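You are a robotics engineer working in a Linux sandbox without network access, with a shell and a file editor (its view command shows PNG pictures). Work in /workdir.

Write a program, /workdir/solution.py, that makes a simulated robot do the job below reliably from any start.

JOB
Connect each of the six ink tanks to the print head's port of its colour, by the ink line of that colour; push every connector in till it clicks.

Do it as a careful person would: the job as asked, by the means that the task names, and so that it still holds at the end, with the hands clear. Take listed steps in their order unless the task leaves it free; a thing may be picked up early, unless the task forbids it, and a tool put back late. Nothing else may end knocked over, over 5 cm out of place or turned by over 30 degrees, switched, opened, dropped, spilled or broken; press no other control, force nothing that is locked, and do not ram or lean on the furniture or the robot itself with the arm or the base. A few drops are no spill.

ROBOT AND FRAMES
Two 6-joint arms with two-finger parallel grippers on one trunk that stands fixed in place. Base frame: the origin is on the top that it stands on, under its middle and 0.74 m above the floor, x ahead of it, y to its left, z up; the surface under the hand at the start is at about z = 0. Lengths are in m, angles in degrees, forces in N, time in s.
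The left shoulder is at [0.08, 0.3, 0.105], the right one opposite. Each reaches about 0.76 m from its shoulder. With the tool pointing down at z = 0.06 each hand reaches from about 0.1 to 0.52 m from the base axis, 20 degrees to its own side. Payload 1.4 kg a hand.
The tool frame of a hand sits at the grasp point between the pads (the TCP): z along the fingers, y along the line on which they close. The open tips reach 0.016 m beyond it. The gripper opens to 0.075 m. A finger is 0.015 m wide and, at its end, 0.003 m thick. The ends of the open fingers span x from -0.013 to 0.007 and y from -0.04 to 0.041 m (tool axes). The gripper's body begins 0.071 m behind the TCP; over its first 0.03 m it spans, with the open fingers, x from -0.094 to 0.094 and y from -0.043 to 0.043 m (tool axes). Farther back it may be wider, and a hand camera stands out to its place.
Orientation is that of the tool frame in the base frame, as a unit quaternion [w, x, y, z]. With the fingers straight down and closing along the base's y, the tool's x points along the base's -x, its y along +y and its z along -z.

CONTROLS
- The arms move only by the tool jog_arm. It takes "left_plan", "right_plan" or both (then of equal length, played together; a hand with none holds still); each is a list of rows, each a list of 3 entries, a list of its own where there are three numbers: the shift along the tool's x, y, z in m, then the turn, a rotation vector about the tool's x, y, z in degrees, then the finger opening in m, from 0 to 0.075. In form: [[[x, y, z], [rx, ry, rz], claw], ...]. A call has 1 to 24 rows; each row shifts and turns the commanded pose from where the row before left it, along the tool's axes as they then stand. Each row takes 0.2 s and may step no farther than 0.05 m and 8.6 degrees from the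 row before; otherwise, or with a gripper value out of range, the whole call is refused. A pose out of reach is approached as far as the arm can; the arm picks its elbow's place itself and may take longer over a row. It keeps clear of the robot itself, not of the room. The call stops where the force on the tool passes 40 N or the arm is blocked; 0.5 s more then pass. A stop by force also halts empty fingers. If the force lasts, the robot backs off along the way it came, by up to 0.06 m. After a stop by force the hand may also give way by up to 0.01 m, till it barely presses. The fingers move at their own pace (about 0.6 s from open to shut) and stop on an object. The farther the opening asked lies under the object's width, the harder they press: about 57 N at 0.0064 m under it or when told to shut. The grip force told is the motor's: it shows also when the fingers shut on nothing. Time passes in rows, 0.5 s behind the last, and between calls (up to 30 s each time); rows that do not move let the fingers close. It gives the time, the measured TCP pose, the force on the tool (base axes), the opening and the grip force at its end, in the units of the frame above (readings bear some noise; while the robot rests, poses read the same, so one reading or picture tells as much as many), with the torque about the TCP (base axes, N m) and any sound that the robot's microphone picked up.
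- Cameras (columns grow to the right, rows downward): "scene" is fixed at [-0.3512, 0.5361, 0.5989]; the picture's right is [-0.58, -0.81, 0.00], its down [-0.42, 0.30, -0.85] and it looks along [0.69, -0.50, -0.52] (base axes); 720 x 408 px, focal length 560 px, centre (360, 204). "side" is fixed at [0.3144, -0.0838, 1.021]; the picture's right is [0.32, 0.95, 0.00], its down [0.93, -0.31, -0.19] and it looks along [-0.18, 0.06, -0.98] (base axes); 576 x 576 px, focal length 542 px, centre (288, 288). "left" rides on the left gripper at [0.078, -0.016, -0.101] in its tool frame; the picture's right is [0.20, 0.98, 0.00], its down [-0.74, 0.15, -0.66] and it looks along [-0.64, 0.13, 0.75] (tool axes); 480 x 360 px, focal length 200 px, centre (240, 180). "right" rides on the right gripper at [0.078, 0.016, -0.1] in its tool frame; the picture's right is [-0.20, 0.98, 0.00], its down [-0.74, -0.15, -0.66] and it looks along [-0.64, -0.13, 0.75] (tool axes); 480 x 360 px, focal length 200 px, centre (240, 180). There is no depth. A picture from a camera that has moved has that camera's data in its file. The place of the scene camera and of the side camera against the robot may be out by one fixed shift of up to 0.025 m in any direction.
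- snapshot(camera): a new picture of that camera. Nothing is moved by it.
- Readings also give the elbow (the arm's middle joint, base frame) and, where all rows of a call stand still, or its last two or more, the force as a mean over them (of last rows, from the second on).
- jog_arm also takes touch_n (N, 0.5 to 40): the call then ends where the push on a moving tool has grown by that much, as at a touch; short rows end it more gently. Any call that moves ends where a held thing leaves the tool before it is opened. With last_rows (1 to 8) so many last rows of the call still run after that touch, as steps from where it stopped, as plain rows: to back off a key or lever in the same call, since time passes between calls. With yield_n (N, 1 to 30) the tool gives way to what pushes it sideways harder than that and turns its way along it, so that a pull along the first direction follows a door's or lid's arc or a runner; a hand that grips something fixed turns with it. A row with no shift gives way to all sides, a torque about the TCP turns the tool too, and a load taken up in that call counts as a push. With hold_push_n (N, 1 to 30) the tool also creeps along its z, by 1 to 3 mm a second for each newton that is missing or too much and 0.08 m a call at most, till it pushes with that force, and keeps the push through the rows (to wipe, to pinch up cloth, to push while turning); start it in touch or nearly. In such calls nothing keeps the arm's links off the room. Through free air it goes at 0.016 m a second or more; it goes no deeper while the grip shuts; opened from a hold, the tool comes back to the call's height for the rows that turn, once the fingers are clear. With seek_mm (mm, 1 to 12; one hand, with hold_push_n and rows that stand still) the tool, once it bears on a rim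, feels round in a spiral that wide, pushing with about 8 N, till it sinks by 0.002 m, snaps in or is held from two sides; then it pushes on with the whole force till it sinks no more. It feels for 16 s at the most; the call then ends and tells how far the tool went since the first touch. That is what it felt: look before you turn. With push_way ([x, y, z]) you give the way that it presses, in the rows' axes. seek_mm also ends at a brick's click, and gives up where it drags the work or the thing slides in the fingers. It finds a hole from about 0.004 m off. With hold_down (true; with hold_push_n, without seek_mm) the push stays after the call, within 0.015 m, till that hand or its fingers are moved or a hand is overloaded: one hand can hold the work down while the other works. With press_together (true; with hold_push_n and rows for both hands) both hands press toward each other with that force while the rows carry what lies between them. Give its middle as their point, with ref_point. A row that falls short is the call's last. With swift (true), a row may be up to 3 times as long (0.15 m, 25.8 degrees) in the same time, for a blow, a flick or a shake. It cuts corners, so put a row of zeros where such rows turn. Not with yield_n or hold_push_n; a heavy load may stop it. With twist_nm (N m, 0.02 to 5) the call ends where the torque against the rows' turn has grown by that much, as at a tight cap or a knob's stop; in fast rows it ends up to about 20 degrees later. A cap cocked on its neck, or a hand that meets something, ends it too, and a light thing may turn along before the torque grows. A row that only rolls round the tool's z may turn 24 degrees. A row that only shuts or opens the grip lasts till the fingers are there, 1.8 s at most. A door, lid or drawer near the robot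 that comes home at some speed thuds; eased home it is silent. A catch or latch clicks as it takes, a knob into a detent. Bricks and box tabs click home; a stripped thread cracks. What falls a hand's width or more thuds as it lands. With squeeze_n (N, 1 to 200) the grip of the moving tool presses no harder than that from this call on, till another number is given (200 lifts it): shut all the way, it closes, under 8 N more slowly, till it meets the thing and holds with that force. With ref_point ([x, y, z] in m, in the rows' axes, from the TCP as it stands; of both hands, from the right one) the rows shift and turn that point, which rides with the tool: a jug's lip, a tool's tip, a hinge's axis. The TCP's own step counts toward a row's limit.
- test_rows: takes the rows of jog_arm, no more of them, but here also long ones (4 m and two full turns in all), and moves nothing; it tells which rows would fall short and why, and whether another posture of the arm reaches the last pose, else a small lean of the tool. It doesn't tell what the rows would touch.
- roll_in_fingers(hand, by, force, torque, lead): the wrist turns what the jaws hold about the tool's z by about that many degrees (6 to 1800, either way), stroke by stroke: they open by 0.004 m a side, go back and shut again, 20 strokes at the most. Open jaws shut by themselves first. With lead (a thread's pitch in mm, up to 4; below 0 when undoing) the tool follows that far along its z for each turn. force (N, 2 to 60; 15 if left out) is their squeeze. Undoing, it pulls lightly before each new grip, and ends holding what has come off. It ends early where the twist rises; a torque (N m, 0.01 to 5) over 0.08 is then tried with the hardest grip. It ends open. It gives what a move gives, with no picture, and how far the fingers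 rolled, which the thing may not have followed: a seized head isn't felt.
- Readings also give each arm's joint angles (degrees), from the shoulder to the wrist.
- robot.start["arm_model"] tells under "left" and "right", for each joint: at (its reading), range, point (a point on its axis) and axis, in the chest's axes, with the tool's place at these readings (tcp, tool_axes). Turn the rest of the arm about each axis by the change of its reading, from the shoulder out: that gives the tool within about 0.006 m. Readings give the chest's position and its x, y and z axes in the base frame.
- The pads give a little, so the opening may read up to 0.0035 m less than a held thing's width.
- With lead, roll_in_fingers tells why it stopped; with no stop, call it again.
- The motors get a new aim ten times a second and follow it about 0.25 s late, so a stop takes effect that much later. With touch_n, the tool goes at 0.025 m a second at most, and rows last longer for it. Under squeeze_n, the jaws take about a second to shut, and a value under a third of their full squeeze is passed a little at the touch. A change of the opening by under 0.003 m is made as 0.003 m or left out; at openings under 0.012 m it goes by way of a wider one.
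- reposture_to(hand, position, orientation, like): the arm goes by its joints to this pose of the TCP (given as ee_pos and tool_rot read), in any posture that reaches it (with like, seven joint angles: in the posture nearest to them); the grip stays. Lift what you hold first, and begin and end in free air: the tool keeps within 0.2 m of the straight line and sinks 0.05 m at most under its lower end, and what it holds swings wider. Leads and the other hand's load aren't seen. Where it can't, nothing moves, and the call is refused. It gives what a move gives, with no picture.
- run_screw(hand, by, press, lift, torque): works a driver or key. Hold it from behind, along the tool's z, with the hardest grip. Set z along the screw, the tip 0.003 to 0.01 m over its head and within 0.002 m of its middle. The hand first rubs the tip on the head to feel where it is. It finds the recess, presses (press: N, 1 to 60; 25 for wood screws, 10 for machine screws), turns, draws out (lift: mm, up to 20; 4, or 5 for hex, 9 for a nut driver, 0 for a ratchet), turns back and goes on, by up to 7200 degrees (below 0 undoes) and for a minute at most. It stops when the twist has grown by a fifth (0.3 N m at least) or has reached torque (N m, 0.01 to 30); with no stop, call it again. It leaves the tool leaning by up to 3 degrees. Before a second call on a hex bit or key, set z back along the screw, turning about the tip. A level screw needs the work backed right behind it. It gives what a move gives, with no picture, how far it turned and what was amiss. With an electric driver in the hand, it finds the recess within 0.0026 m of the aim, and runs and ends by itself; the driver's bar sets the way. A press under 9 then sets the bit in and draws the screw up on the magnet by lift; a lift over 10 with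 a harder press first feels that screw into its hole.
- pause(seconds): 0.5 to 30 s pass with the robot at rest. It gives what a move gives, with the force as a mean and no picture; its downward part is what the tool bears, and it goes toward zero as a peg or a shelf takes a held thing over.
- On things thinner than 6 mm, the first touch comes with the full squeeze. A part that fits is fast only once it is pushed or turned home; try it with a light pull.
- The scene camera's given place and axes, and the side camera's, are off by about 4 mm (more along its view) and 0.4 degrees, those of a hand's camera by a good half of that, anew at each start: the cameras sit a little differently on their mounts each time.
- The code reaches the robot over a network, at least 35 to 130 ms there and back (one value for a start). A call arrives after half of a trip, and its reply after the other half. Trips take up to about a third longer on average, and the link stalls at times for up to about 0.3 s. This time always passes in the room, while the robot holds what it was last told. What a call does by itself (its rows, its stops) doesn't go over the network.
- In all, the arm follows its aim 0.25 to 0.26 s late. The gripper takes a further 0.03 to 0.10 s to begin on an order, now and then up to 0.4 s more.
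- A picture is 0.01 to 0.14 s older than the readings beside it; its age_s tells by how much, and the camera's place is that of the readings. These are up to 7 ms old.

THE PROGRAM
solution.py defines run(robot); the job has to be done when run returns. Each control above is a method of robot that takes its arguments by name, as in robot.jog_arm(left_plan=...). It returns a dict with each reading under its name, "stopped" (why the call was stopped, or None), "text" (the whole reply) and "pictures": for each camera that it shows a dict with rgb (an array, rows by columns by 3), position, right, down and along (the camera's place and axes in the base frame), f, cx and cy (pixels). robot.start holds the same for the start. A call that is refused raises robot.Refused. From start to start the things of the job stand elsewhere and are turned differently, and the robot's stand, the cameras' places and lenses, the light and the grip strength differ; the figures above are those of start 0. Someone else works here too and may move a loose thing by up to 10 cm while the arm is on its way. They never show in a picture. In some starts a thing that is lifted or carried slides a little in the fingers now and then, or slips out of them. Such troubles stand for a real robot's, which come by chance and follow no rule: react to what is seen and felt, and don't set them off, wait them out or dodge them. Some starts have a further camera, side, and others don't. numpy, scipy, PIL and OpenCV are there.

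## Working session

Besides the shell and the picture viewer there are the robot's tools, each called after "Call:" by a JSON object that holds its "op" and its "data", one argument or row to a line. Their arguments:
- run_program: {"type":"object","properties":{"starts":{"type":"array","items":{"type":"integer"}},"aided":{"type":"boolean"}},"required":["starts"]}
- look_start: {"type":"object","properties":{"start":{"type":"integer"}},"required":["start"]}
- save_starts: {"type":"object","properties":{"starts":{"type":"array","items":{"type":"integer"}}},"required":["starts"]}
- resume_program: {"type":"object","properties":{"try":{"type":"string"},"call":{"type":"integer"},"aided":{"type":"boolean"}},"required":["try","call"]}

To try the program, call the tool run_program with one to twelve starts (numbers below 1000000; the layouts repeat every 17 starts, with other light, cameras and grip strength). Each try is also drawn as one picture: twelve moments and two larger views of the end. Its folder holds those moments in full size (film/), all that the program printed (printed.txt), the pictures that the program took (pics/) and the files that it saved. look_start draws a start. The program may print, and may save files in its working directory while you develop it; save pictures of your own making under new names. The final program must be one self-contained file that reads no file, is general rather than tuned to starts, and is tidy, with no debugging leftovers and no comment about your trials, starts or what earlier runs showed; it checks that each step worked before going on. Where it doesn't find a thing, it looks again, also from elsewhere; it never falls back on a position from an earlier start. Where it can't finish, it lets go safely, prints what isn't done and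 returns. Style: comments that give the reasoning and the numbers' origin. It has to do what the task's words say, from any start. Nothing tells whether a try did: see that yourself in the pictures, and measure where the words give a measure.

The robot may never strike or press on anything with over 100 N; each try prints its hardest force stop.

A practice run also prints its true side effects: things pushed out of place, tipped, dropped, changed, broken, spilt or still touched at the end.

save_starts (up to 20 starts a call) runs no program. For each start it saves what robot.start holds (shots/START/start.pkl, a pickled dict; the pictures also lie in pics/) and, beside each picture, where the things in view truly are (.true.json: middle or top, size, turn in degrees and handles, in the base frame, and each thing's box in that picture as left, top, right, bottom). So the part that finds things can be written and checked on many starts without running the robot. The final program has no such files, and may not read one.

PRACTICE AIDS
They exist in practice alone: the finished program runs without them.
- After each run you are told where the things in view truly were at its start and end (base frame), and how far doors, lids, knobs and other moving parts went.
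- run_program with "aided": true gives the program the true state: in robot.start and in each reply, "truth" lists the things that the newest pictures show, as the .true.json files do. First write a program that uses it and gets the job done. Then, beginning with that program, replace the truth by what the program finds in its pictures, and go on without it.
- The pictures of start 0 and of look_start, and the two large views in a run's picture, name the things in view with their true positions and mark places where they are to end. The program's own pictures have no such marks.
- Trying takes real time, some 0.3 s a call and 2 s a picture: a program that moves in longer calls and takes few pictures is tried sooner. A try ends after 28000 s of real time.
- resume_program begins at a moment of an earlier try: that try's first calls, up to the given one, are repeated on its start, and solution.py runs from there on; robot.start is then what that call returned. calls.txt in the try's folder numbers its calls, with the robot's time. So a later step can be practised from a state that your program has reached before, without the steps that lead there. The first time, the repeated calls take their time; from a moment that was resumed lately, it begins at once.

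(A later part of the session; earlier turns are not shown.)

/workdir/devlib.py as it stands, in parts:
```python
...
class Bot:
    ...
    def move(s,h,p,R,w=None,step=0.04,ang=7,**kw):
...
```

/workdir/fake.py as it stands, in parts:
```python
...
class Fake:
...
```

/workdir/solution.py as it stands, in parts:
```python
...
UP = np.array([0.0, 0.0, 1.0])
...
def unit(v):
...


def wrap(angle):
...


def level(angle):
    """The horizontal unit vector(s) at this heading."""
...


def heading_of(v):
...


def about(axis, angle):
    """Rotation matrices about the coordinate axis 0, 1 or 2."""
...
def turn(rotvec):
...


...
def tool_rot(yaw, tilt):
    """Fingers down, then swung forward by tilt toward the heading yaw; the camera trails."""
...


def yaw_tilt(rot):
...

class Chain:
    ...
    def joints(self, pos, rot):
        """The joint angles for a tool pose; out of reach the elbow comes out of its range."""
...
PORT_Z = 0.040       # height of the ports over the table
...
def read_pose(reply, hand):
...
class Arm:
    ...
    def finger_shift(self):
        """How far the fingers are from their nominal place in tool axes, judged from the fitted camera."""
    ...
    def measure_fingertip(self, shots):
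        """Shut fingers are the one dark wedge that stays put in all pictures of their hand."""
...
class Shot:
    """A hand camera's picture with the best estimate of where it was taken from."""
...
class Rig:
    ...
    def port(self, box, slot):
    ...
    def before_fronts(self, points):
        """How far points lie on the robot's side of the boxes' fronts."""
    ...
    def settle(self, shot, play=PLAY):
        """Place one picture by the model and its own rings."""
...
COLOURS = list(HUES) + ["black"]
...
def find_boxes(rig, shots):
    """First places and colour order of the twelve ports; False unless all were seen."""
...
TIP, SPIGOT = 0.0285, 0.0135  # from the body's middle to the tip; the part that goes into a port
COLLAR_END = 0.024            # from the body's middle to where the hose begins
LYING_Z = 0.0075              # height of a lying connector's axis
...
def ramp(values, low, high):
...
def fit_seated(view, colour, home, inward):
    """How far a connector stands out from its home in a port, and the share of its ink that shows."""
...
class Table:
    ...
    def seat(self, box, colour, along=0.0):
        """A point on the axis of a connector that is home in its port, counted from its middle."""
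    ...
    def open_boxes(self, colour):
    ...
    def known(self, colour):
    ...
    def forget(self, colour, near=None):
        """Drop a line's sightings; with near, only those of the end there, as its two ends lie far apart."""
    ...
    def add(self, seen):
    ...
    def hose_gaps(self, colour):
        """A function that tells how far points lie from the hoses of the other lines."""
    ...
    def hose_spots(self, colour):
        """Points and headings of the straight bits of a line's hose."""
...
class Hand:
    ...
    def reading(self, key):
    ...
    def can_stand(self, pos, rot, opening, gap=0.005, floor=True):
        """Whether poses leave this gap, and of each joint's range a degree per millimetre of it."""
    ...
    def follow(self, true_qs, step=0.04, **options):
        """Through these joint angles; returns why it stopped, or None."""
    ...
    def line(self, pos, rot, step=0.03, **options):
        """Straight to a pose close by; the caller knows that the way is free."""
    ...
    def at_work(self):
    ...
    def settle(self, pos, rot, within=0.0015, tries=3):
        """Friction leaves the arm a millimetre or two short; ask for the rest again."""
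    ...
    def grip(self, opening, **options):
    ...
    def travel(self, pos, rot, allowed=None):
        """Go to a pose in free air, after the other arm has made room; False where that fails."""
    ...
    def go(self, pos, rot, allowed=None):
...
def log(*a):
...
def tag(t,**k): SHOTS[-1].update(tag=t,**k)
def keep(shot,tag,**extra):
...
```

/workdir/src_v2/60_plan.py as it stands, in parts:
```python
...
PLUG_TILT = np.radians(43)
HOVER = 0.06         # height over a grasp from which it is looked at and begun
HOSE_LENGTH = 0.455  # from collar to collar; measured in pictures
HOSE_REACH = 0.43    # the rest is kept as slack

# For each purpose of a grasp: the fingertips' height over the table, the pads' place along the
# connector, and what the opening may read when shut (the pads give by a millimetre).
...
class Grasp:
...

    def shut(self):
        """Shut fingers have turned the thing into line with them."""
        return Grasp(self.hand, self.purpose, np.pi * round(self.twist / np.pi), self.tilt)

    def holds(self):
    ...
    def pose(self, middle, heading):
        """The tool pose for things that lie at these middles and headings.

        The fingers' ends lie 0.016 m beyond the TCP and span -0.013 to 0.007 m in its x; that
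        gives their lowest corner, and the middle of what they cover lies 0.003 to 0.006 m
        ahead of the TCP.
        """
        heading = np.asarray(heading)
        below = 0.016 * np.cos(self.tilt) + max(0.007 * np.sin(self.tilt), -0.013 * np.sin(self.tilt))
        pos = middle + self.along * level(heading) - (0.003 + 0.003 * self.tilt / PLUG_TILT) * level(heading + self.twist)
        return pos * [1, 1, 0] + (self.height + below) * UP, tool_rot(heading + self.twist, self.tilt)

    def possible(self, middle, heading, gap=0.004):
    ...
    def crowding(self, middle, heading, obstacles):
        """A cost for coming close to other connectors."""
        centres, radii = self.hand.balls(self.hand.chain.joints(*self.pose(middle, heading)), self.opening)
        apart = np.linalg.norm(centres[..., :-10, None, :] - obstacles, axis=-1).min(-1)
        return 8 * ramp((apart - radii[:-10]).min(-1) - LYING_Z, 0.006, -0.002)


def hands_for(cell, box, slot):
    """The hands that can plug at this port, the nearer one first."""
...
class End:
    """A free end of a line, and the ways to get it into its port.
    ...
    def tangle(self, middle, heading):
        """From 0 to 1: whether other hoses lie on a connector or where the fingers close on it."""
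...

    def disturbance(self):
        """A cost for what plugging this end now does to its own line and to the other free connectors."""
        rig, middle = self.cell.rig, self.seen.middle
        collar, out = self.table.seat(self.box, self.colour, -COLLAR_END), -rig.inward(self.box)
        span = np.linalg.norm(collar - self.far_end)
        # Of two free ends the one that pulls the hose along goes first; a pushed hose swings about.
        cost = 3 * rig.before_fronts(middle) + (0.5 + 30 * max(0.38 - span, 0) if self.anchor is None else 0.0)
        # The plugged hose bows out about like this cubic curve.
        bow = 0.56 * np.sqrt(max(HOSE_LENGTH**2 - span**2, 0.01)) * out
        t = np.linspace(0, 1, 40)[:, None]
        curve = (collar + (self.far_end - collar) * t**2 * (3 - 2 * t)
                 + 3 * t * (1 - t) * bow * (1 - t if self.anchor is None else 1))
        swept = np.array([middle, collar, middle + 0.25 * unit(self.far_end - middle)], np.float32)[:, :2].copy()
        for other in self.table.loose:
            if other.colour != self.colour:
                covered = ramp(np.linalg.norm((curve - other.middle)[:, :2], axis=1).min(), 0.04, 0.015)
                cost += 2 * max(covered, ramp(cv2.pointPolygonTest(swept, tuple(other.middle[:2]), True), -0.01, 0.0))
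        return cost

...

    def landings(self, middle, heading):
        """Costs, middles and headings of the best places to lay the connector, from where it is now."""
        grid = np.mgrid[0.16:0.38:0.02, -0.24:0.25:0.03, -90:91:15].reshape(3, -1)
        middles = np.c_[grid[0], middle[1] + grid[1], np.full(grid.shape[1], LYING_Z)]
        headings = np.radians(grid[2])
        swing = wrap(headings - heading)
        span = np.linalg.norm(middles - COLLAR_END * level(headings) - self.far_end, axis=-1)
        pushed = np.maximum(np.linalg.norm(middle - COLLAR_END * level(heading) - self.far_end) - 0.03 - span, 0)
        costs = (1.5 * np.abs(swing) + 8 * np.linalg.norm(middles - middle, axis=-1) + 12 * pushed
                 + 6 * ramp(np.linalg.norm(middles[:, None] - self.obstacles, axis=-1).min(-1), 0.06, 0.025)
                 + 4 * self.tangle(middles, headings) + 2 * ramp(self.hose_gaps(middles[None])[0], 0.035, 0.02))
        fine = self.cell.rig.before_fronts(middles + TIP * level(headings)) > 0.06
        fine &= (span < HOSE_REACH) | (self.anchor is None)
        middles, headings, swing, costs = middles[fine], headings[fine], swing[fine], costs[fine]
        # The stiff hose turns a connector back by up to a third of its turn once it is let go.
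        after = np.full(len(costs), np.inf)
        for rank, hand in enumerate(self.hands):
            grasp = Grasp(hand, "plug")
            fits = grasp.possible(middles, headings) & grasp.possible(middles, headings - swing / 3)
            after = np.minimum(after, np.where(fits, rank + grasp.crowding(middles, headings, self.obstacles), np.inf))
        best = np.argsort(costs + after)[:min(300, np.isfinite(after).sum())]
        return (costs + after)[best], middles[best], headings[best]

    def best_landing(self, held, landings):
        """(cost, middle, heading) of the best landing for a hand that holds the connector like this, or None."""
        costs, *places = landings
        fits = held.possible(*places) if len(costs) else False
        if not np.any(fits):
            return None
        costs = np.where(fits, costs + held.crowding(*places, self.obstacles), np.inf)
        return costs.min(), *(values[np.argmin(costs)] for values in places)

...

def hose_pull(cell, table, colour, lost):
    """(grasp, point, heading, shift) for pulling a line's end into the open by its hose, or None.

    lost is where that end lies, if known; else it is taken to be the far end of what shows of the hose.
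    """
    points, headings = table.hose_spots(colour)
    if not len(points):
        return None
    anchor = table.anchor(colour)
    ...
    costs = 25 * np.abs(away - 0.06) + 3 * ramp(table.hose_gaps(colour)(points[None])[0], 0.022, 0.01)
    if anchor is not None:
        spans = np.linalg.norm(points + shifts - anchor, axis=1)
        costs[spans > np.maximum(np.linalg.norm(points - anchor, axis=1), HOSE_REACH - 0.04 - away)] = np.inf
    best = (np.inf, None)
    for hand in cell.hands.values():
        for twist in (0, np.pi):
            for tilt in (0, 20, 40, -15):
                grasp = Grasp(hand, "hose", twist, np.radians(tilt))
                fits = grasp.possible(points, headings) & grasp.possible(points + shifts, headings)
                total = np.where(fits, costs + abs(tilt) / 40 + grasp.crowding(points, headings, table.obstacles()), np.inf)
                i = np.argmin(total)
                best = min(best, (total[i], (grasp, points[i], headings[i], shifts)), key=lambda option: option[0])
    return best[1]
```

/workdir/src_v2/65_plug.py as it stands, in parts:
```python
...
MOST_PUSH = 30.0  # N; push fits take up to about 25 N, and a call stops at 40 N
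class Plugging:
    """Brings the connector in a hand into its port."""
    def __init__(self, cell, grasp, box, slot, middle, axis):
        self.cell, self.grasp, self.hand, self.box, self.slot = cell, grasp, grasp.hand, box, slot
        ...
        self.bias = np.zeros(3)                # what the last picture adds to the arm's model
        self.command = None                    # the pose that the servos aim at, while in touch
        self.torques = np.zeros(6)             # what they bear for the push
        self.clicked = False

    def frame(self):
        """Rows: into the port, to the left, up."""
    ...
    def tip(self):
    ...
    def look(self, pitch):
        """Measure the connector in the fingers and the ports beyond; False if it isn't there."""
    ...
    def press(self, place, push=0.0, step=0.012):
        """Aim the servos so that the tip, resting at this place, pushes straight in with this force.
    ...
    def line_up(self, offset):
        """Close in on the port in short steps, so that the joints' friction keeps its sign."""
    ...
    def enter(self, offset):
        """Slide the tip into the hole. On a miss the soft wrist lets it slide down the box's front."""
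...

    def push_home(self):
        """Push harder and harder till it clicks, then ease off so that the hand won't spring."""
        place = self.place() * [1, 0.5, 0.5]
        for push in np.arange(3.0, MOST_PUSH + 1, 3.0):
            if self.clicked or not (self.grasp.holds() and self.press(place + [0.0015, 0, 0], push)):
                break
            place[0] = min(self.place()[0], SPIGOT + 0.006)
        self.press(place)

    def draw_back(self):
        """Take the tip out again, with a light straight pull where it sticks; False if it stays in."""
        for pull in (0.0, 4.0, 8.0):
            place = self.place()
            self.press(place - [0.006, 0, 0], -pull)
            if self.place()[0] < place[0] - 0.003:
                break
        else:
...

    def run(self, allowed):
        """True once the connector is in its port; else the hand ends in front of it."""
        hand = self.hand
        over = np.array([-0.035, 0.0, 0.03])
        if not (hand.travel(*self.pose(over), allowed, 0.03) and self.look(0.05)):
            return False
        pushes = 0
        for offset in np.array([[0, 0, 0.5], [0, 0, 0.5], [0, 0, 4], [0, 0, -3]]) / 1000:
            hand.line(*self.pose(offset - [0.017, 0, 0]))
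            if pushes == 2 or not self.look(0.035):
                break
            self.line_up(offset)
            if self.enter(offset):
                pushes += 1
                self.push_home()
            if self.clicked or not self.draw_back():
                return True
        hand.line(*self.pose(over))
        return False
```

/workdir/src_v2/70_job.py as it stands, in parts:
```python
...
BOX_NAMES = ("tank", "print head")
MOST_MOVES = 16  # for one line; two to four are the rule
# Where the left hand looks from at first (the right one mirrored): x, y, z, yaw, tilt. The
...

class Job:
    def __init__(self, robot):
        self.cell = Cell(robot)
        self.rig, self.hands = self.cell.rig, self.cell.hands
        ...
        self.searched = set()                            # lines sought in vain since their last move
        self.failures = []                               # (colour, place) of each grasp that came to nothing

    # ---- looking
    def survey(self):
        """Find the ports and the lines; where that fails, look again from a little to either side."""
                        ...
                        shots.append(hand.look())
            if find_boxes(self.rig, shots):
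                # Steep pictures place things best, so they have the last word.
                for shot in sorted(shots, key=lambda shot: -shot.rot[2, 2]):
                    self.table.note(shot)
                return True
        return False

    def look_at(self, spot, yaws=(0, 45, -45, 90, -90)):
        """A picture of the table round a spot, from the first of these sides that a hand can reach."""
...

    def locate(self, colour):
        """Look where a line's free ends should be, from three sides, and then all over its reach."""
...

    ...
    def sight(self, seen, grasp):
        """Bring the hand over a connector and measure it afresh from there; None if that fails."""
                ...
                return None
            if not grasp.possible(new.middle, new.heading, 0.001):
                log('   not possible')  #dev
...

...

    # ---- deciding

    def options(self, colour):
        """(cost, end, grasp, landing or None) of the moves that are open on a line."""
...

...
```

```bash
cd /workdir && cat > ed.py <<'E'
def sub(f,old,new):
    f='src/'+f if '/' not in f else f
    s=open(f).read(); assert s.count(old)==1,(f,old[:50],s.count(old)); open(f,'w').write(s.replace(old,new))
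def between(f,a,b,new):
    f='src/'+f if '/' not in f else f
    s=open(f).read(); assert s.count(a)==1,(f,a,s.count(a)); i=s.index(a); j=s.index(b,i) if b else len(s); open(f,'w').write(s[:i]+new+s[j:])
E
python3 - <<'E'
from ed import *
f='60_plan.py'
between(f,"# For each purpose of a grasp","    def shut(self):",'''# For each thing to grasp: its height, the fingertips' height over the table, the pads' place along
# it, and what the opening may read when shut (the pads give by a millimetre).
#   connector: low, so that it holds firmly, and behind the middle, so that the fingertips stop short of
#   the box; a wider reading means that a hose is caught beside its 0.015 m body
THINGS = {"connector": (0.015, 0.003, -0.006, (0.0125, 0.0151)), "hose": (0.008, -0.0005, 0.0, (0.0008, 0.006))}


class Grasp:
    """One way to take hold of something that lies on the table: the hand's turn against it, and its tilt."""

    def __init__(self, hand, twist=0.0, tilt=PLUG_TILT, thing="connector"):
        self.hand, self.twist, self.tilt, self.thing = hand, twist, tilt, thing
        self.top, self.height, self.along, self.widths = THINGS[thing]
        self.opening = 0.023 + 0.02 * abs(np.sin(twist))

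''')
sub(f,"Grasp(self.hand, self.purpose, np.pi * round(self.twist / np.pi), self.tilt)","Grasp(self.hand, np.pi * round(self.twist / np.pi), self.tilt, self.thing)")
sub(f,'''        return pos * [1, 1, 0] + (self.height + below) * UP, tool_rot(heading + self.twist, self.tilt)
''','''        rot = tool_rot(heading + self.twist, self.tilt)
        return pos * [1, 1, 0] + (self.height + below) * UP - rot @ self.hand.arm.finger_shift(), rot

    def yaw(self, middle, heading):
        """The hand's heading, counted on past half a turn as its joints have to."""
        outward = heading_of(middle - self.hand.chain.base)
        return outward + wrap(heading + self.twist - outward)
''')
sub(f,"return 8 * ramp((apart - radii[:-10]).min(-1) - LYING_Z, 0.006, -0.002)","return 3 * ramp((apart - radii[:-10]).min(-1) - LYING_Z, 0.004, -0.006)")
between(f,"    def disturbance(self):","    def landings(self",'''    def urgency(self):
        """From 0 to 1: how deep the connector lies in the half oval that plugged hoses will come to cover."""
        rig, middle = self.cell.rig, self.seen.middle
        return ramp((rig.before_fronts(middle) / 0.2) ** 2 + ((middle[1] - rig.boxes[:, 1].mean()) / 0.33) ** 2, 1.2, 0.3)

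    def disturbance(self):
        """A cost for what plugging this end now does to its own line and to the other free connectors."""
        rig, middle = self.cell.rig, self.seen.middle
        collar, out = self.table.seat(self.box, self.colour, -COLLAR_END), -rig.inward(self.box)
        span = np.linalg.norm(collar - self.far_end)
        # Of two free ends the one that pulls the hose along goes first; a pushed hose swings about.
        cost = 0.5 + 20 * max(0.38 - span, 0) if self.anchor is None else 0.0
        # The plugged hose bows out about like this cubic curve.
        bow = 0.56 * np.sqrt(max(HOSE_LENGTH**2 - span**2, 0.01)) * out
        t = np.linspace(0, 1, 40)[:, None]
        curve = (collar + (self.far_end - collar) * t**2 * (3 - 2 * t)
                 + 3 * t * (1 - t) * bow * (1 - t if self.anchor is None else 1))
        swept = np.array([middle, collar, middle + 0.25 * unit(self.far_end - middle)], np.float32)[:, :2].copy()
        for other in self.table.loose:
            if other.colour != self.colour:
                covered = ramp(np.linalg.norm((curve - other.middle)[:, :2], axis=1).min(), 0.05, 0.015)
                cost += max(2 * covered, ramp(cv2.pointPolygonTest(swept, tuple(other.middle[:2]), True), -0.01, 0.0))
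        return cost

    def plugging_grasps(self):
        """(cost, grasp, None) of each way to take the connector so that it can be plugged in at once."""
        at = self.seen.middle, self.seen.heading
        grasps = [(rank + abs(twist) / 10, Grasp(hand, np.radians(twist)))
                  for rank, hand in enumerate(self.hands) for twist in (0, 8, -8, 16, -16, 24, -24)]
        return [(cost + grasp.crowding(*at, self.obstacles), grasp, None) for cost, grasp in grasps if grasp.possible(*at)]

''')
sub(f,'''grasp = Grasp(hand, "plug")''','''grasp = Grasp(hand)''')
sub(f,'''        costs = (1.5 * np.abs(swing) + 8 * np.linalg.norm(middles - middle, axis=-1) + 12 * pushed
                 + 6 * ramp(np.linalg.norm(middles[:, None] - self.obstacles, axis=-1).min(-1), 0.06, 0.025)
                 + 4 * self.tangle(middles, headings) + 2 * ramp(self.hose_gaps(middles[None])[0], 0.035, 0.02))
''','''        costs = (np.abs(swing) + 6 * np.linalg.norm(middles - middle, axis=-1) + 10 * pushed
                 + 4 * ramp(np.linalg.norm(middles[:, None] - self.obstacles, axis=-1).min(-1), 0.06, 0.025)
                 + 2 * self.tangle(middles, headings) + ramp(self.hose_gaps(middles[None])[0], 0.035, 0.02))
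''')
between(f,"    def best_landing(","def hose_pull(",'''    def best_landing(self, held, middle, heading, landings):
        """(cost, middle, heading) of the best landing for a hand that holds the connector like this, or None."""
        costs, *places = landings
        if not len(costs):
            return None
        # Turning the long way round would put a loop in the hose.
        fits = held.possible(*places) & (np.abs(held.yaw(*places) - held.yaw(middle, heading)) < np.pi)
        costs = np.where(fits, costs + held.crowding(*places, self.obstacles), np.inf)
        return (costs.min(), *(values[np.argmin(costs)] for values in places)) if fits.any() else None

    def moving_grasps(self):
        """(cost, grasp, (middle, heading)) of each way to lay the connector where a plugging grasp fits."""
        at = self.seen.middle, self.seen.heading
        landings, found = self.landings(*at), []
        for hand in self.cell.hands.values():
            for twist in (0, 180, 15, -15, 165, -165):
                for tilt in (0, 20, 40, -15):
                    grasp = Grasp(hand, np.radians(twist), np.radians(tilt))
                    landing = grasp.possible(*at) and self.best_landing(grasp.shut(), *at, landings)
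                    if landing:
                        cost = 3 + (twist % 180 != 0) * 1.5 + abs(tilt) / 60 + (hand not in self.hands[:1]) * 0.5
                        found.append((cost + landing[0] + grasp.crowding(*at, self.obstacles), grasp, landing[1:]))
        return found


''')
sub(f,'''Grasp(hand, "hose", twist, np.radians(tilt))''','''Grasp(hand, twist, np.radians(tilt), "hose")''')

f='65_plug.py'
sub(f,'''        self.clicked = False

''','''        self.clicked = False

''')
between(f,"    def push_home(self):","    def draw_back",'''    def push_home(self):
        """Push harder and harder till it clicks, then ease off so that the hand won't spring.

        Easing off also lets a cocked connector right itself, so a second push may do it.
        """
        for first, share in ((3.0, 0.5), (12.0, 1.0)):
            if self.clicked:
                break
            place = self.place() * [1, share, share]
            for push in np.arange(first, MOST_PUSH + 1, 3.0):
                if self.clicked or not (self.grasp.holds() and self.press(place + [0.0015, 0, 0], push)):
                    break
                place[0] = min(self.place()[0], SPIGOT + 0.006)
            self.press(place)

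''')
between(f,"    def run(self, allowed):",None,'''    def run(self, allowed):
        """True once the connector sits in its port, clicked or not; else the hand ends in front of it."""
        hand = self.hand
        over = np.array([-0.035, 0.0, 0.035])
        if not (hand.travel(*self.pose(over), allowed) and self.look(0.05)):
            return False
        pushes = 0
        for offset in np.array([[0, 0, 0.5], [0, 0, 0.5], [0, 0, 4], [0, 0, -3]]) / 1000:
            # Coming down close to the front leaves hoses that cross there under the connector.
            ways = [hand.chain.joints(*self.pose(offset + [-0.015, 0, rise])) for rise in (0.025, 0.0)]
            if pushes == 2 or hand.follow(ways) or not self.look(0.035):
                break
            self.line_up(offset)
            if self.enter(offset):
                pushes += 1
                self.push_home()
            if self.clicked or not self.draw_back():
                return True
        hand.line(*self.pose(over))
        return False
''')

f='70_job.py'
sub(f,'''        self.failures = []                               # (colour, place) of each grasp that came to nothing
''','''        self.failures = []                               # (colour, place, kind) of each move that came to nothing
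        self.silent = set()                              # ends that went in without a click
''')
sub(f,'''            if find_boxes(self.rig, shots):
''','''            if find_boxes(self.rig, shots):
                for arm in self.rig.arms.values():
                    if any(shot.arm is arm for shot in shots):
                        arm.measure_fingertip([shot for shot in shots if shot.arm is arm])
''')
between(f,"    def look_at(self","    def locate(self",'''    def look_at(self, spot, yaws=(0, 45, -45, 90, -90), stances=TABLE_STANCES):
        """A picture of a spot, from the first of these sides that a hand can reach; None if from none."""
        hands = sorted(self.hands.values(), key=lambda hand: abs(hand.chain.base[1] - spot[1]) - 0.25 * hand.at_work())
        for yaw in np.radians(yaws):
            for hand in hands:
                for tilt, ahead in stances:
                    pos, rot = np.r_[spot[:2], 0.16] - ahead * level(yaw), tool_rot(yaw, np.radians(tilt))
                    if hand.can_stand(pos, rot, hand.opening):
                        hand.opening = 0.0
                        if hand.travel(pos, rot):
                            return self.table.note(hand.look())
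        return None

''')
sub(f,'''

class Job:''','''# The hand's tilt and how far it stands before a spot, so that the spot shows above the fingertips.
TABLE_STANCES = ((8, 0.04), (8, 0.085), (-12, -0.02), (-12, -0.07))
PORT_STANCES = ((25, 0.085), (35, 0.12))


class Job:''')
between(f,"            if not grasp.possible(new.middle, new.heading, 0.001):","    # ---- deciding",'''            if not grasp.possible(new.middle, new.heading, 0.0005):
                log('   not possible')  #dev
                return None
            if moved < 0.015:
                # Lengthwise this flat view is no better than the last one, so the two are averaged.
                way = level(new.heading)
                new.middle = new.middle + np.clip((seen.middle - new.middle) @ way / 2, -0.003, 0.003) * way
                return new
            seen = new
        return None

    @staticmethod
    def lower(hand, pos, rot):
        """Gently down to a pose close below; False if something is in the way."""
        if not hand.line(pos, rot, 0.005, touch_n=8):
            hand.settle(pos, rot, 0.002, 1)
        log('   down', ((hand.pose()[0] - pos) * 1e3).round(1), (hand.cell.reply['stopped'] or '')[:70])  #dev
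        return hand.pose()[0][2] - pos[2] < 0.003

    @staticmethod
    def let_go(hand, away):
        """Open the fingers, not so wide as to meet the neighbours, and leave by this shift."""
        hand.grip(0.026)
        hand.towing = False
        pos, rot = hand.pose()
        hand.line(pos + away, rot)

    def close_on(self, grasp, middle, heading):
        """Take hold of something below the hand; True if the opening shows that it worked.

        The fingers come down shut and open only just over the thing. So they part any hoses
        that hang over it, and can't get one between them.
        """
        hand = grasp.hand
        pos, rot = grasp.pose(middle, heading)
        top = pos + (grasp.top + 0.002 - grasp.height) * UP
        hand.settle(top + 0.025 * UP, rot, tries=2)
        self.lower(hand, top, rot)
        hand.grip(grasp.opening)
        hand.settle(top, rot, tries=1)
        reached = self.lower(hand, pos, rot)
        for rise in (0.0, 0.002) if reached else ():  # a little higher, the fingers miss a hose that lies alongside
            if rise:
                hand.grip(grasp.opening)
                hand.settle(pos + rise * UP, rot, 0.0008)
            hand.grip(0.0)
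            log('   grip', hand.reading('width'))  #dev
            if grasp.holds():
                hand.towing = True
                return True
            if hand.reading("width") < grasp.widths[0]:
                break
        keep(hand.look(), 'failed')  #dev
        self.let_go(hand, HOVER * UP)
        return False

    @staticmethod
    def lift(hand, way):
        """Lift a connector backward and nose down, which sheds the hoses that lie over its tip."""
        pos, rot = hand.pose()
        for back, dip in ((0.04, 30), (0.04, 15), (0.04, 0), (0.02, 15), (0.02, 0), (0.0, 0)):
            places = pos + np.outer([0.02, 0.045, 0.07, 0.07], UP) - np.outer([0.15, 0.7, 1, 1], back * way)
            rots = np.array([turn(np.radians(dip) * share * np.cross(UP, way)) @ rot for share in (0, 1, 1, 0)])
            if hand.can_stand(places, rots, 0.015, 0.0005, floor=False).all():
                break
        return not hand.follow(hand.chain.joints(places, rots))

    def take(self, seen, grasp):
        """Take hold of a connector. Returns its middle and axis in tool axes, or None."""
        hand = grasp.hand
        hand.opening = 0.0
        seen = self.sight(seen, grasp)
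        if seen is None:
            return None
        self.table.forget(seen.colour, seen.middle)
        if not self.close_on(grasp, seen.middle, seen.heading):
            return None
        # Shut fingers have centred the connector and turned it into line with them.
        pos, rot = hand.pose()
        way = level(yaw_tilt(rot)[0] + grasp.shut().twist)
        middle = rot.T @ (seen.middle + grasp.along * (level(seen.heading) - way) - pos)
        middle[1] = hand.arm.finger_shift()[1]
        return middle, unit(rot.T @ way * [1, 0, 1])

    def put_down(self, held, landing=None, allowed=None):
        """Lay what the hand holds at a landing, or else just below, a safe way from the boxes; True in the first case."""
        hand = held.hand
        if hand.reading("width") < 0.0005:  # it has slipped out
            hand.towing = False
            return False
        pos, rot = held.pose(*landing) if landing else hand.pose()
        landed = bool(landing) and hand.travel(pos + HOVER * UP, rot, allowed)
        if not landed:
            pos, rot = hand.pose()
            pos[0] -= np.clip(0.08 - self.rig.before_fronts(pos), 0, max(pos[2] - 0.02, 0))
            hand.line(pos, rot)
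            pos[2] = held.pose(pos, 0.0)[0][2]
        hand.line(pos + min(hand.pose()[0][2] - pos[2], 0.025) * UP, rot)
        self.lower(hand, pos + 0.001 * UP, rot)
        self.let_go(hand, HOVER * UP)
        return landed

    def carry(self, end, grasp, landing):
        """Take a free end to its landing or, without one, into its port; True if it got there."""
        hand, table, colour = grasp.hand, self.table, end.colour
        others = [seen.middle for seen in table.ends(colour) if seen is not end.seen]
        self.hints[colour] = [end.seen.middle] + others
        held = self.take(end.seen, grasp)
        if held is None:
            return False
        table.forget(colour)
        grasp, (middle, axis) = grasp.shut(), held
        lifted = self.lift(hand, hand.pose()[1] @ axis) and grasp.holds()

        def span(pos, rot):
            return np.linalg.norm(pos + rot @ (middle - COLLAR_END * axis) - end.anchor, axis=-1)

        def allowed(pos, rot):
            return end.anchor is None or span(pos, rot).max() < max(HOSE_REACH + 0.015, span(*hand.pose()) + 0.003)

        plugging = Plugging(self.cell, grasp, end.box, table.slot(end.box, colour), middle, axis)
        if lifted and landing is None and plugging.run(allowed):
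            table.plugged.add((end.box, colour))
            if not plugging.clicked:
                self.silent.add((end.box, colour))
            log(' PLUGGED', colour, end.box, 't', self.cell.reply['time_s'])  #dev
            self.let_go(hand, -0.055 * hand.pose()[1][:, 2])
            done, here = True, table.seat(end.box, colour, -COLLAR_END)
            self.hints[colour] = []
        else:
            spare = None
            if plugging.arrived:  # it was brought to the port in vain
                at = hand.pose()[0], yaw_tilt(hand.pose()[1])[0]
                spare = end.best_landing(grasp, *at, end.landings(*at))
                log('   spare', spare)  #dev
            done = self.put_down(grasp, spare[1:] if spare else lifted and landing, allowed) and landing is not None
            here = hand.pose()[0] * [1, 1, 0]
            self.hints[colour] = [here]
        # The other end is dragged along where the hose doesn't reach it any more.
        self.hints[colour] += [here + (other - here) * min((HOSE_LENGTH + COLLAR_END) / np.linalg.norm(other - here), 1) for other in others]
        return done

    def pull_by_hose(self, colour, lost):
        """Drag an end that can't be seen or taken where it lies into the open; True if it moved."""
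        table = self.table
        others = [seen.middle for seen in table.ends(colour) if seen.middle is not lost]
        if lost is not None:
            self.look_at(lost)
        plan = hose_pull(self.cell, table, colour, lost)
        log(' pull', colour, lost, plan and (plan[0].hand.name, np.degrees([plan[0].twist, plan[0].tilt]).round(), plan[1], round(np.degrees(plan[2])), plan[3]))  #dev
        if plan is None:
            return False
        grasp, point, heading, shift = plan
        hand = grasp.hand
        hand.opening = 0.0
        pos, rot = grasp.pose(point, heading)
        if not hand.travel(pos + HOVER * UP, rot):
            return False
        # From here the camera looks along the hose, so that its height makes no error across it.
        table.note(hand.look())
        points, _ = table.hose_spots(colour)
        if not len(points) or np.linalg.norm(points - point, axis=1).min() > 0.03:
            return False
        point = points[np.argmin(np.linalg.norm(points - point, axis=1))]
        if not (grasp.possible(point, heading, 0.0005) and self.close_on(grasp, point, heading)):
            return False
        pos, rot = grasp.pose(point, heading)
        caught = hand.follow(hand.chain.joints(pos + [0.03 * UP, 0.03 * UP + shift, 0.006 * UP + shift], rot))
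        self.let_go(hand, HOVER * UP)
        table.forget(colour)
        self.hints[colour] = [(point if lost is None else lost) + shift] + others
        return not caught

    # ---- checking

    def seat_gap(self, box, colour, view):
        """How far a connector stands out of its port, or None if it isn't there; any doubt gets a second look."""
        home, inward, found = self.table.seat(box, colour), self.rig.inward(box), []
        for yaws in (None, (30, -30), (-30, 0)):
            view = self.look_at(home, yaws, PORT_STANCES) if yaws else view
            if view is not None:
                gap, fit = fit_seated(view, colour, home, inward)
                log('   seat', box, colour, '%.1f %.2f' % (gap * 1e3, fit)); tag('final')  #dev
                found += [gap] if fit > 0.6 else []
                if found and found[-1] < MOST_GAP:
                    break
        return min(found, default=None)

    def push_again(self, box, colour, gap):
        """Take hold of a connector that sits loosely in its port, and push it home."""
        slot, inward = self.table.slot(box, colour), self.rig.inward(box)
        middle = self.table.seat(box, colour, -gap)
        for hand in hands_for(self.cell, box, slot)[:1]:
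            grasp = Grasp(hand)
            pos, rot = grasp.pose(middle - 0.002 * inward, heading_of(inward))
            pos += (PORT_Z - LYING_Z) * UP
            hand.opening = 0.028
            if hand.travel(pos - 0.055 * rot[:, 2], rot):
                hand.line(pos, rot, 0.005, touch_n=8)
                hand.grip(0.0)
                pos, rot = hand.pose()
                plugging = Plugging(self.cell, grasp, box, slot, rot.T @ (middle - pos), rot.T @ inward)
                plugging.push_home()
                log(' again', colour, box, gap, plugging.clicked, hand.reading('width'))  #dev
                self.let_go(hand, -0.055 * rot[:, 2])

    def check(self):
        """Look at every plugged end, and mend what isn't home; True if all was well."""
        well = True
        for box in (0, 1):
            for first in (0, 3):
                ends = [(box, colour) for colour in self.rig.colours[box][first:first + 3] if (box, colour) in self.table.plugged]
                view = ends and self.look_at(self.rig.port(box, first + 1), (0, 30, -30), PORT_STANCES)
                for end, gap in [(end, self.seat_gap(*end, view)) for end in ends]:
                    if gap is None:
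                        log(' check: out', end)  #dev
                        self.table.plugged.remove(end)
                        self.hints[end[1]] = [self.table.seat(*end, -0.05) * [1, 1, 0]]
                        well = False
                    elif gap >= MOST_GAP or end in self.silent:
                        self.push_again(*end, max(gap, 0))
                        well = False
                    self.silent.discard(end)
        return well

''')
between(f,"    def options(self",None,'''    def setbacks(self, end, kind):
        """A cost for the moves that have failed about where this end lies, most for those of this kind."""
        return sum(1 + 2 * (other_kind == kind) for colour, place, other_kind in self.failures
                   if colour == end.colour and np.linalg.norm(place - end.seen.middle) < 0.08)

    def best_move(self, end):
        """(cost, kind, grasp, landing) for one end."""
        moves = [(12, "pull", None, None)] + [(cost, "plug", *rest) for cost, *rest in end.plugging_grasps()]
        if min(cost + self.setbacks(end, kind) for cost, kind, *_ in moves) > 3 + self.setbacks(end, "move"):
            moves += [(cost, "move", *rest) for cost, *rest in end.moving_grasps()]
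        return min(((cost + self.setbacks(end, kind), kind, *rest) for cost, kind, *rest in moves), key=lambda move: move[0])

    def choose(self, colours):
        """The end to deal with next and its move, or None.

        What an end itself costs has to be paid sooner or later, so it counts little. It counts
        more to get connectors out of the way before plugged hoses come to lie over them.
        """
        ends = [End(self.cell, self.table, seen, box) for colour in colours if self.table.known(colour)
                for seen, box in zip(self.table.ends(colour), self.table.open_boxes(colour))]
        ranks = [end.disturbance() - 3 * end.urgency() + end.tangle(end.seen.middle, end.seen.heading)
                 + self.setbacks(end, None) for end in ends]
        best, least = None, np.inf
        for i in np.argsort(ranks):
            if ranks[i] < least:
                cost, *move = self.best_move(ends[i])
                if ranks[i] + 0.35 * cost < least:
                    best, least = (ends[i], *move), ranks[i] + 0.35 * cost
                    note = 'rank %.1f cost %.1f' % (ranks[i], cost)  #dev
        if best: log(' choose', best[0].colour, best[0].box, best[1], note, best[0].seen.middle[:2], '%.0f' % np.degrees(best[0].seen.heading), best[2] and (best[2].hand.name[0], np.degrees([best[2].twist, best[2].tilt]).round()), best[3] and (best[3][0][:2], round(np.degrees(best[3][1]))), 'tg %.1f' % best[0].tangle(best[0].seen.middle, best[0].seen.heading), 't', round(self.cell.reply['time_s']), '#', len(SHOTS))  #dev
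        return best

    def step(self):
        """Make the least troublesome move; False once none is left."""
        colours = [colour for colour in COLOURS if self.table.open_boxes(colour) and self.moves[colour] < MOST_MOVES]
        if not colours:
            return False
        for colour in colours:
            if colour not in self.searched:
                self.locate(colour)
        choice = self.choose(colours)
        if choice is None:
            colour = colours[0]
            self.pull_by_hose(colour, None)
        else:
            end, kind, grasp, landing = choice
            colour = end.colour
            if not (self.carry(end, grasp, landing) if grasp else self.pull_by_hose(colour, end.seen.middle)):
                self.failures.append((colour, end.seen.middle, kind))
        self.moves[colour] += 1
        self.searched.discard(colour)
        return True

    def run(self):
        if not self.survey():
            print("Not done: the ports were not found.")
            return
        log('boxes', self.rig.boxes.ravel(), len(self.table.loose), 'loose', self.rig.tanks, *[(a.finger_shift() * 1e3).round(1) for a in self.rig.arms.values()])  #dev
        for _ in range(4):
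            while self.step():
                pass
            if self.check():
                break
        for hand in self.hands.values():
            hand.travel(*hand.rest)
        print("plugged", len(self.table.plugged), "t", self.cell.reply["time_s"])
''')
sub(f,"MOST_MOVES = 16","MOST_GAP = 0.003  # a connector that hasn't clicked stands out by 0.004 m or more\nMOST_MOVES = 16")
f='65_plug.py'
sub(f,'''        self.clicked = False
''','''        self.arrived = self.clicked = False
''')
sub(f,"self.command = None                    # the pose that the servos aim at, while in touch","self.command = read_pose(cell.reply, self.hand.name)  # what the servos aim at, while in touch")
sub(f,'''        if not (hand.travel(*self.pose(over), allowed) and self.look(0.05)):
''','''        self.arrived = hand.travel(*self.pose(over), allowed)
        if not (self.arrived and self.look(0.05)):
''')
E
./mk.sh e6.py && cat > t13.py <<'E'
import solution as M, numpy as np, pickle, time, sys, cv2
from fake import Fake
M.log=print
def load(st):
    L,T,S=pickle.load(open(f'runs/007_start{st}/data.pkl','rb')); return L
for st in eval(sys.argv[1]):
    job=M.Job(Fake(st)); L=load(st)
    sv=[M.Shot(job.rig.arms[h],pic,r[h+'_width']) for t,h,pic,r in L if t=='survey']
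    M.find_boxes(job.rig,sv)
    for s in sorted(sv,key=lambda s:-s.rot[2,2]): job.table.note(s)
    print(st,len(job.table.loose),job.rig.tanks); t=time.time(); o=[]
    for c in M.COLOURS:
        for seen,box in zip(job.table.ends(c),(0,1)):
            if job.table.known(c):
                e=M.End(job.cell,job.table,seen,box); m=job.best_move(e); o.append('%s%d %s %.1f'%(c[:3],box,m[1],m[0]))
    print(' | '.join(o)); print('%.1fs'%(time.time()-t)); t=time.time(); job.choose(M.COLOURS); print('%.1fs'%(time.time()-t))
    if len(sys.argv)>2:
        for h in job.hands.values(): h.go(*h.rest)
        job.sight=lambda seen,grasp: seen if grasp.hand.travel(*(lambda p,r:(p+M.HOVER*M.UP,r))(*grasp.pose(seen.middle,seen.heading))) else None
        M.Grasp.holds=lambda s: True
        job.step(); job.pull_by_hose('cyan',None); job.table.plugged.add((0,'cyan')); job.check(); job.push_again(0,'cyan',0.004)
E
python3 t13.py "[1,3,4,6,10,11,12,13,14,16]"; python3 t13.py "[4]" x | cut -c1-150
```

```text
built
1 12 0
cya0 plug 0.0 | cya1 plug 1.0 | mag0 plug 0.8 | mag1 plug 0.8 | yel0 move 4.1 | yel1 pull 12.0 | ora0 plug 1.0 | ora1 plug 2.4 | gre0 plug 0.0 | gre1 plug 1.6 | bla0 plug 1.0 | bla1 plug 0.8
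1.4s
 choose black 0 plug rank 0.9 cost 1.0 [0.3192 0.2029] 81 ('r', array([ 0., 43.])) None tg 0.7 t 0 # 16
0.0s
3 12 0
cya0 move 4.2 | cya1 plug 0.0 | mag0 plug 1.6 | mag1 plug 1.0 | yel0 move 3.8 | yel1 pull 12.0 | ora0 plug 1.0 | ora1 move 4.2 | gre0 plug 1.0 | gre1 plug 2.4 | bla0 plug 1.0 | bla1 plug 0.8
2.9s
 choose black 0 plug rank 0.8 cost 1.0 [0.3416 0.1669] 90 ('r', array([ 0., 43.])) None tg 1.0 t 0 # 32
0.0s
4 12 0
cya0 move 4.1 | cya1 plug 0.0 | mag0 plug 2.4 | mag1 plug 1.6 | yel0 plug 1.0 | yel1 plug 0.0 | ora0 plug 1.0 | ora1 plug 0.8 | gre0 plug 0.2 | gre1 plug 1.6 | bla0 plug 1.0 | bla1 plug 0.0
1.0s
 choose black 1 plug rank -0.2 cost 0.0 [ 0.3548 -0.3156] -88 ('r', array([ 0., 43.])) None tg 0.0 t 0 # 48
0.0s
6 12 0
cya0 move 3.8 | cya1 plug 0.8 | mag0 plug 1.6 | mag1 plug 0.8 | yel0 plug 1.0 | yel1 plug 0.0 | ora0 plug 0.0 | ora1 move 4.5 | gre0 plug 1.0 | gre1 plug 2.4 | bla0 plug 1.0 | bla1 plug 0.0
1.7s
 choose black 0 plug rank 1.6 cost 1.0 [0.3428 0.1333] 85 ('r', array([ 0., 43.])) None tg 1.0 t 0 # 64
0.0s
10 12 0
cya0 move 4.3 | cya1 plug 0.0 | mag0 plug 1.8 | mag1 plug 0.0 | yel0 plug 1.0 | yel1 plug 0.0 | ora0 plug 0.0 | ora1 plug 0.8 | gre0 plug 0.0 | gre1 plug 0.8 | bla0 plug 1.0 | bla1 plug 0.0
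0.9s
 choose magenta 0 plug rank -1.9 cost 1.8 [0.3627 0.0922] 89 ('r', array([-8., 43.])) None tg 0.0 t 0 # 80
0.0s
11 12 0
cya0 plug 2.4 | cya1 plug 1.0 | mag0 plug 0.0 | mag1 plug 0.0 | yel0 move 4.0 | yel1 plug 1.0 | ora0 plug 0.0 | ora1 move 4.0 | gre0 plug 0.1 | gre1 plug 1.0 | bla0 plug 1.6 | bla1 plug 0.0
1.5s
 choose magenta 1 plug rank -0.4 cost 0.0 [ 0.3774 -0.1241] -88 ('l', array([ 0., 43.])) None tg 0.0 t 0 # 96
0.0s
12 12 0
cya0 plug 1.0 | cya1 plug 0.0 | mag0 plug 1.0 | mag1 plug 0.0 | yel0 plug 0.0 | yel1 plug 0.0 | ora0 plug 0.0 | ora1 plug 0.0 | gre0 plug 0.0 | gre1 plug 0.0 | bla0 plug 0.0 | bla1 plug 0.0
0.1s
 choose magenta 0 plug rank 0.3 cost 1.0 [0.3443 0.0689] 92 ('r', array([ 0., 43.])) None tg 0.0 t 0 # 112
0.0s
13 12 0
cya0 move 4.4 | cya1 plug 0.0 | mag0 plug 1.6 | mag1 plug 1.6 | yel0 move 3.2 | yel1 move 4.3 | ora0 plug 0.8 | ora1 move 4.0 | gre0 plug 0.8 | gre1 move 4.1 | bla0 plug 1.0 | bla1 plug 0.8
4.1s
 choose magenta 0 plug rank -0.2 cost 1.6 [0.3426 0.2555] 92 ('l', array([-16.,  43.])) None tg 0.0 t 0 # 128
0.0s
14 12 0
cya0 plug 2.4 | cya1 plug 2.4 | mag0 plug 1.8 | mag1 plug 0.0 | yel0 plug 1.0 | yel1 plug 0.0 | ora0 pull 12.0 | ora1 plug 2.4 | gre0 plug 0.0 | gre1 plug 0.0 | bla0 plug 1.0 | bla1 plug 0.0
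0.8s
 choose magenta 0 plug rank -0.9 cost 1.8 [0.3473 0.124 ] 100 ('r', array([-8., 43.])) None tg 0.0 t 0 # 144
0.0s
16 12 0
cya0 plug 0.0 | cya1 plug 1.0 | mag0 plug 1.6 | mag1 plug 1.0 | yel0 move 3.3 | yel1 plug 1.0 | ora0 plug 0.0 | ora1 move 4.2 | gre0 plug 0.0 | gre1 move 4.3 | bla0 plug 1.6 | bla1 plug 1.0
2.4s
 choose black 0 plug rank 0.1 cost 1.6 [0.3285 0.2236] 85 ('l', array([-16.,  43.])) None tg 0.0 t 0 # 160
0.0s
4 12 0
cya0 move 4.1 | cya1 plug 0.0 | mag0 plug 2.4 | mag1 plug 1.6 | yel0 plug 1.0 | yel1 plug 0.0 | ora0 plug 1.0 | ora1 plug 0.8 | gre0 plug 0.2 | gre1 p
1.1s
 choose black 1 plug rank -0.2 cost 0.0 [ 0.3548 -0.3156] -88 ('r', array([ 0., 43.])) None tg 0.0 t 0 # 16
0.0s
 choose black 1 plug rank -0.2 cost 0.0 [ 0.3548 -0.3156] -88 ('r', array([ 0., 43.])) None tg 0.0 t 0 # 16
   down [0. 0. 0.] 
   down [0. 0. 0.] 
   grip 0.0
   lag 0
   lag 0
   held [-1.4  6.5 13.8] tilt 43.6 c 0.22 rings 5 bias [  14.8 -104.9   23.9] place [-19.  -99.6  59.4] w 0.0
   spare (np.float64(1.0218770429428257), array([ 0.36  , -0.346 ,  0.0075]), np.float64(0.0))
 pull cyan None ('right', array([0., 0.]), array([ 0.2775, -0.2663,  0.002 ]), 85, array([-0.0371,  0.1036,  0.    ]))
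   down [0. 0. 0.] 
   down [0. 0. 0.] 
   grip 0.0
   lag 0
   seat 0 cyan 5.0 0.39
   seat 0 cyan 5.0 0.39
   seat 0 cyan 5.0 0.39
 check: out (0, 'cyan')
   press [11. -0.  0.] 3.0 -> [24.2 -1.4 11.8] yt [ 0.4 46.8] F [-0.1, -1.1, 0.1] 
   press [21. -0.  0.] 6.0 -> [46.7 -2.5 24.4] yt [ 0.7 50.6] F [-0.1, -1.1, 0.1] 
   press [21. -0.  0.] 9.0 -> [58.4 -3.4 37.7] yt [ 1.1 54.3] F [-0.1, -1.1, 0.1] 
   press [21. -0.  0.] 12.0 -> [69.4 -4.1 51.7] yt [ 1.4 58.1] F [-0.1, -1.1, 0.1] 
   press [21. -0.  0.] 15.0 -> [79.6 -4.6 66.4] yt [ 1.6 61.9] F [-0.1, -1.1, 0.1] 
   press [21. -0.  0.] 18.0 -> [81.2 -4.3 67.2] yt [ 1.8 62.3] F [-0.1, -1.1, 0.1] 
   press [21. -0.  0.] 21.0 -> [80.8 -3.8 64.4] yt [ 1.8 61.9] F [-0.1, -1.1, 0.1] 
   press [21. -0.  0.] 24.0 -> [80.4 -3.3 61.6] yt [ 1.9 61.4] F [-0.1, -1.1, 0.1] 
   press [21. -0.  0.] 27.0 -> [80.  -2.8 58.9] yt [ 2. 61.] F [-0.1, -1.1, 0.1] 
   press [21. -0.  0.] 30.0 -> [79.6 -2.3 56.1] yt [ 2.1 60.6] F [-0.1, -1.1, 0.1] 
   press [19.5 -0.   0. ] 0.0 -> [19.5 -0.   0. ] yt [ 0. 43.] F [-0.1, -1.1, 0.1] 
   press [21. -0.  0.] 12.0 -> [69.4 -4.1 51.7] yt [ 1.4 58.1] F [-0.1, -1.1, 0.1] 
   press [21. -0.  0.] 15.0 -> [79.6 -4.6 66.4] yt [ 1.6 61.9] F [-0.1, -1.1, 0.1] 
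   press [21. -0.  0.] 18.0 -> [81.2 -4.3 67.2] yt [ 1.8 62.3] F [-0.1, -1.1, 0.1] 
   press [21. -0.  0.] 21.0 -> [80.8 -3.8 64.4] yt [ 1.8 61.9] F [-0.1, -1.1, 0.1] 
   press [21. -0.  0.] 24.0 -> [80.4 -3.3 61.6] yt [ 1.9 61.4] F [-0.1, -1.1, 0.1] 
   press [21. -0.  0.] 27.0 -> [80.  -2.8 58.9] yt [ 2. 61.] F [-0.1, -1.1, 0.1] 
   press [21. -0.  0.] 30.0 -> [79.6 -2.3 56.1] yt [ 2.1 60.6] F [-0.1, -1.1, 0.1] 
   press [19.5 -0.   0. ] 0.0 -> [19.5 -0.   0. ] yt [ 0. 43.] F [-0.1, -1.1, 0.1] 
 again cyan 0 0.004 False 0.0
```

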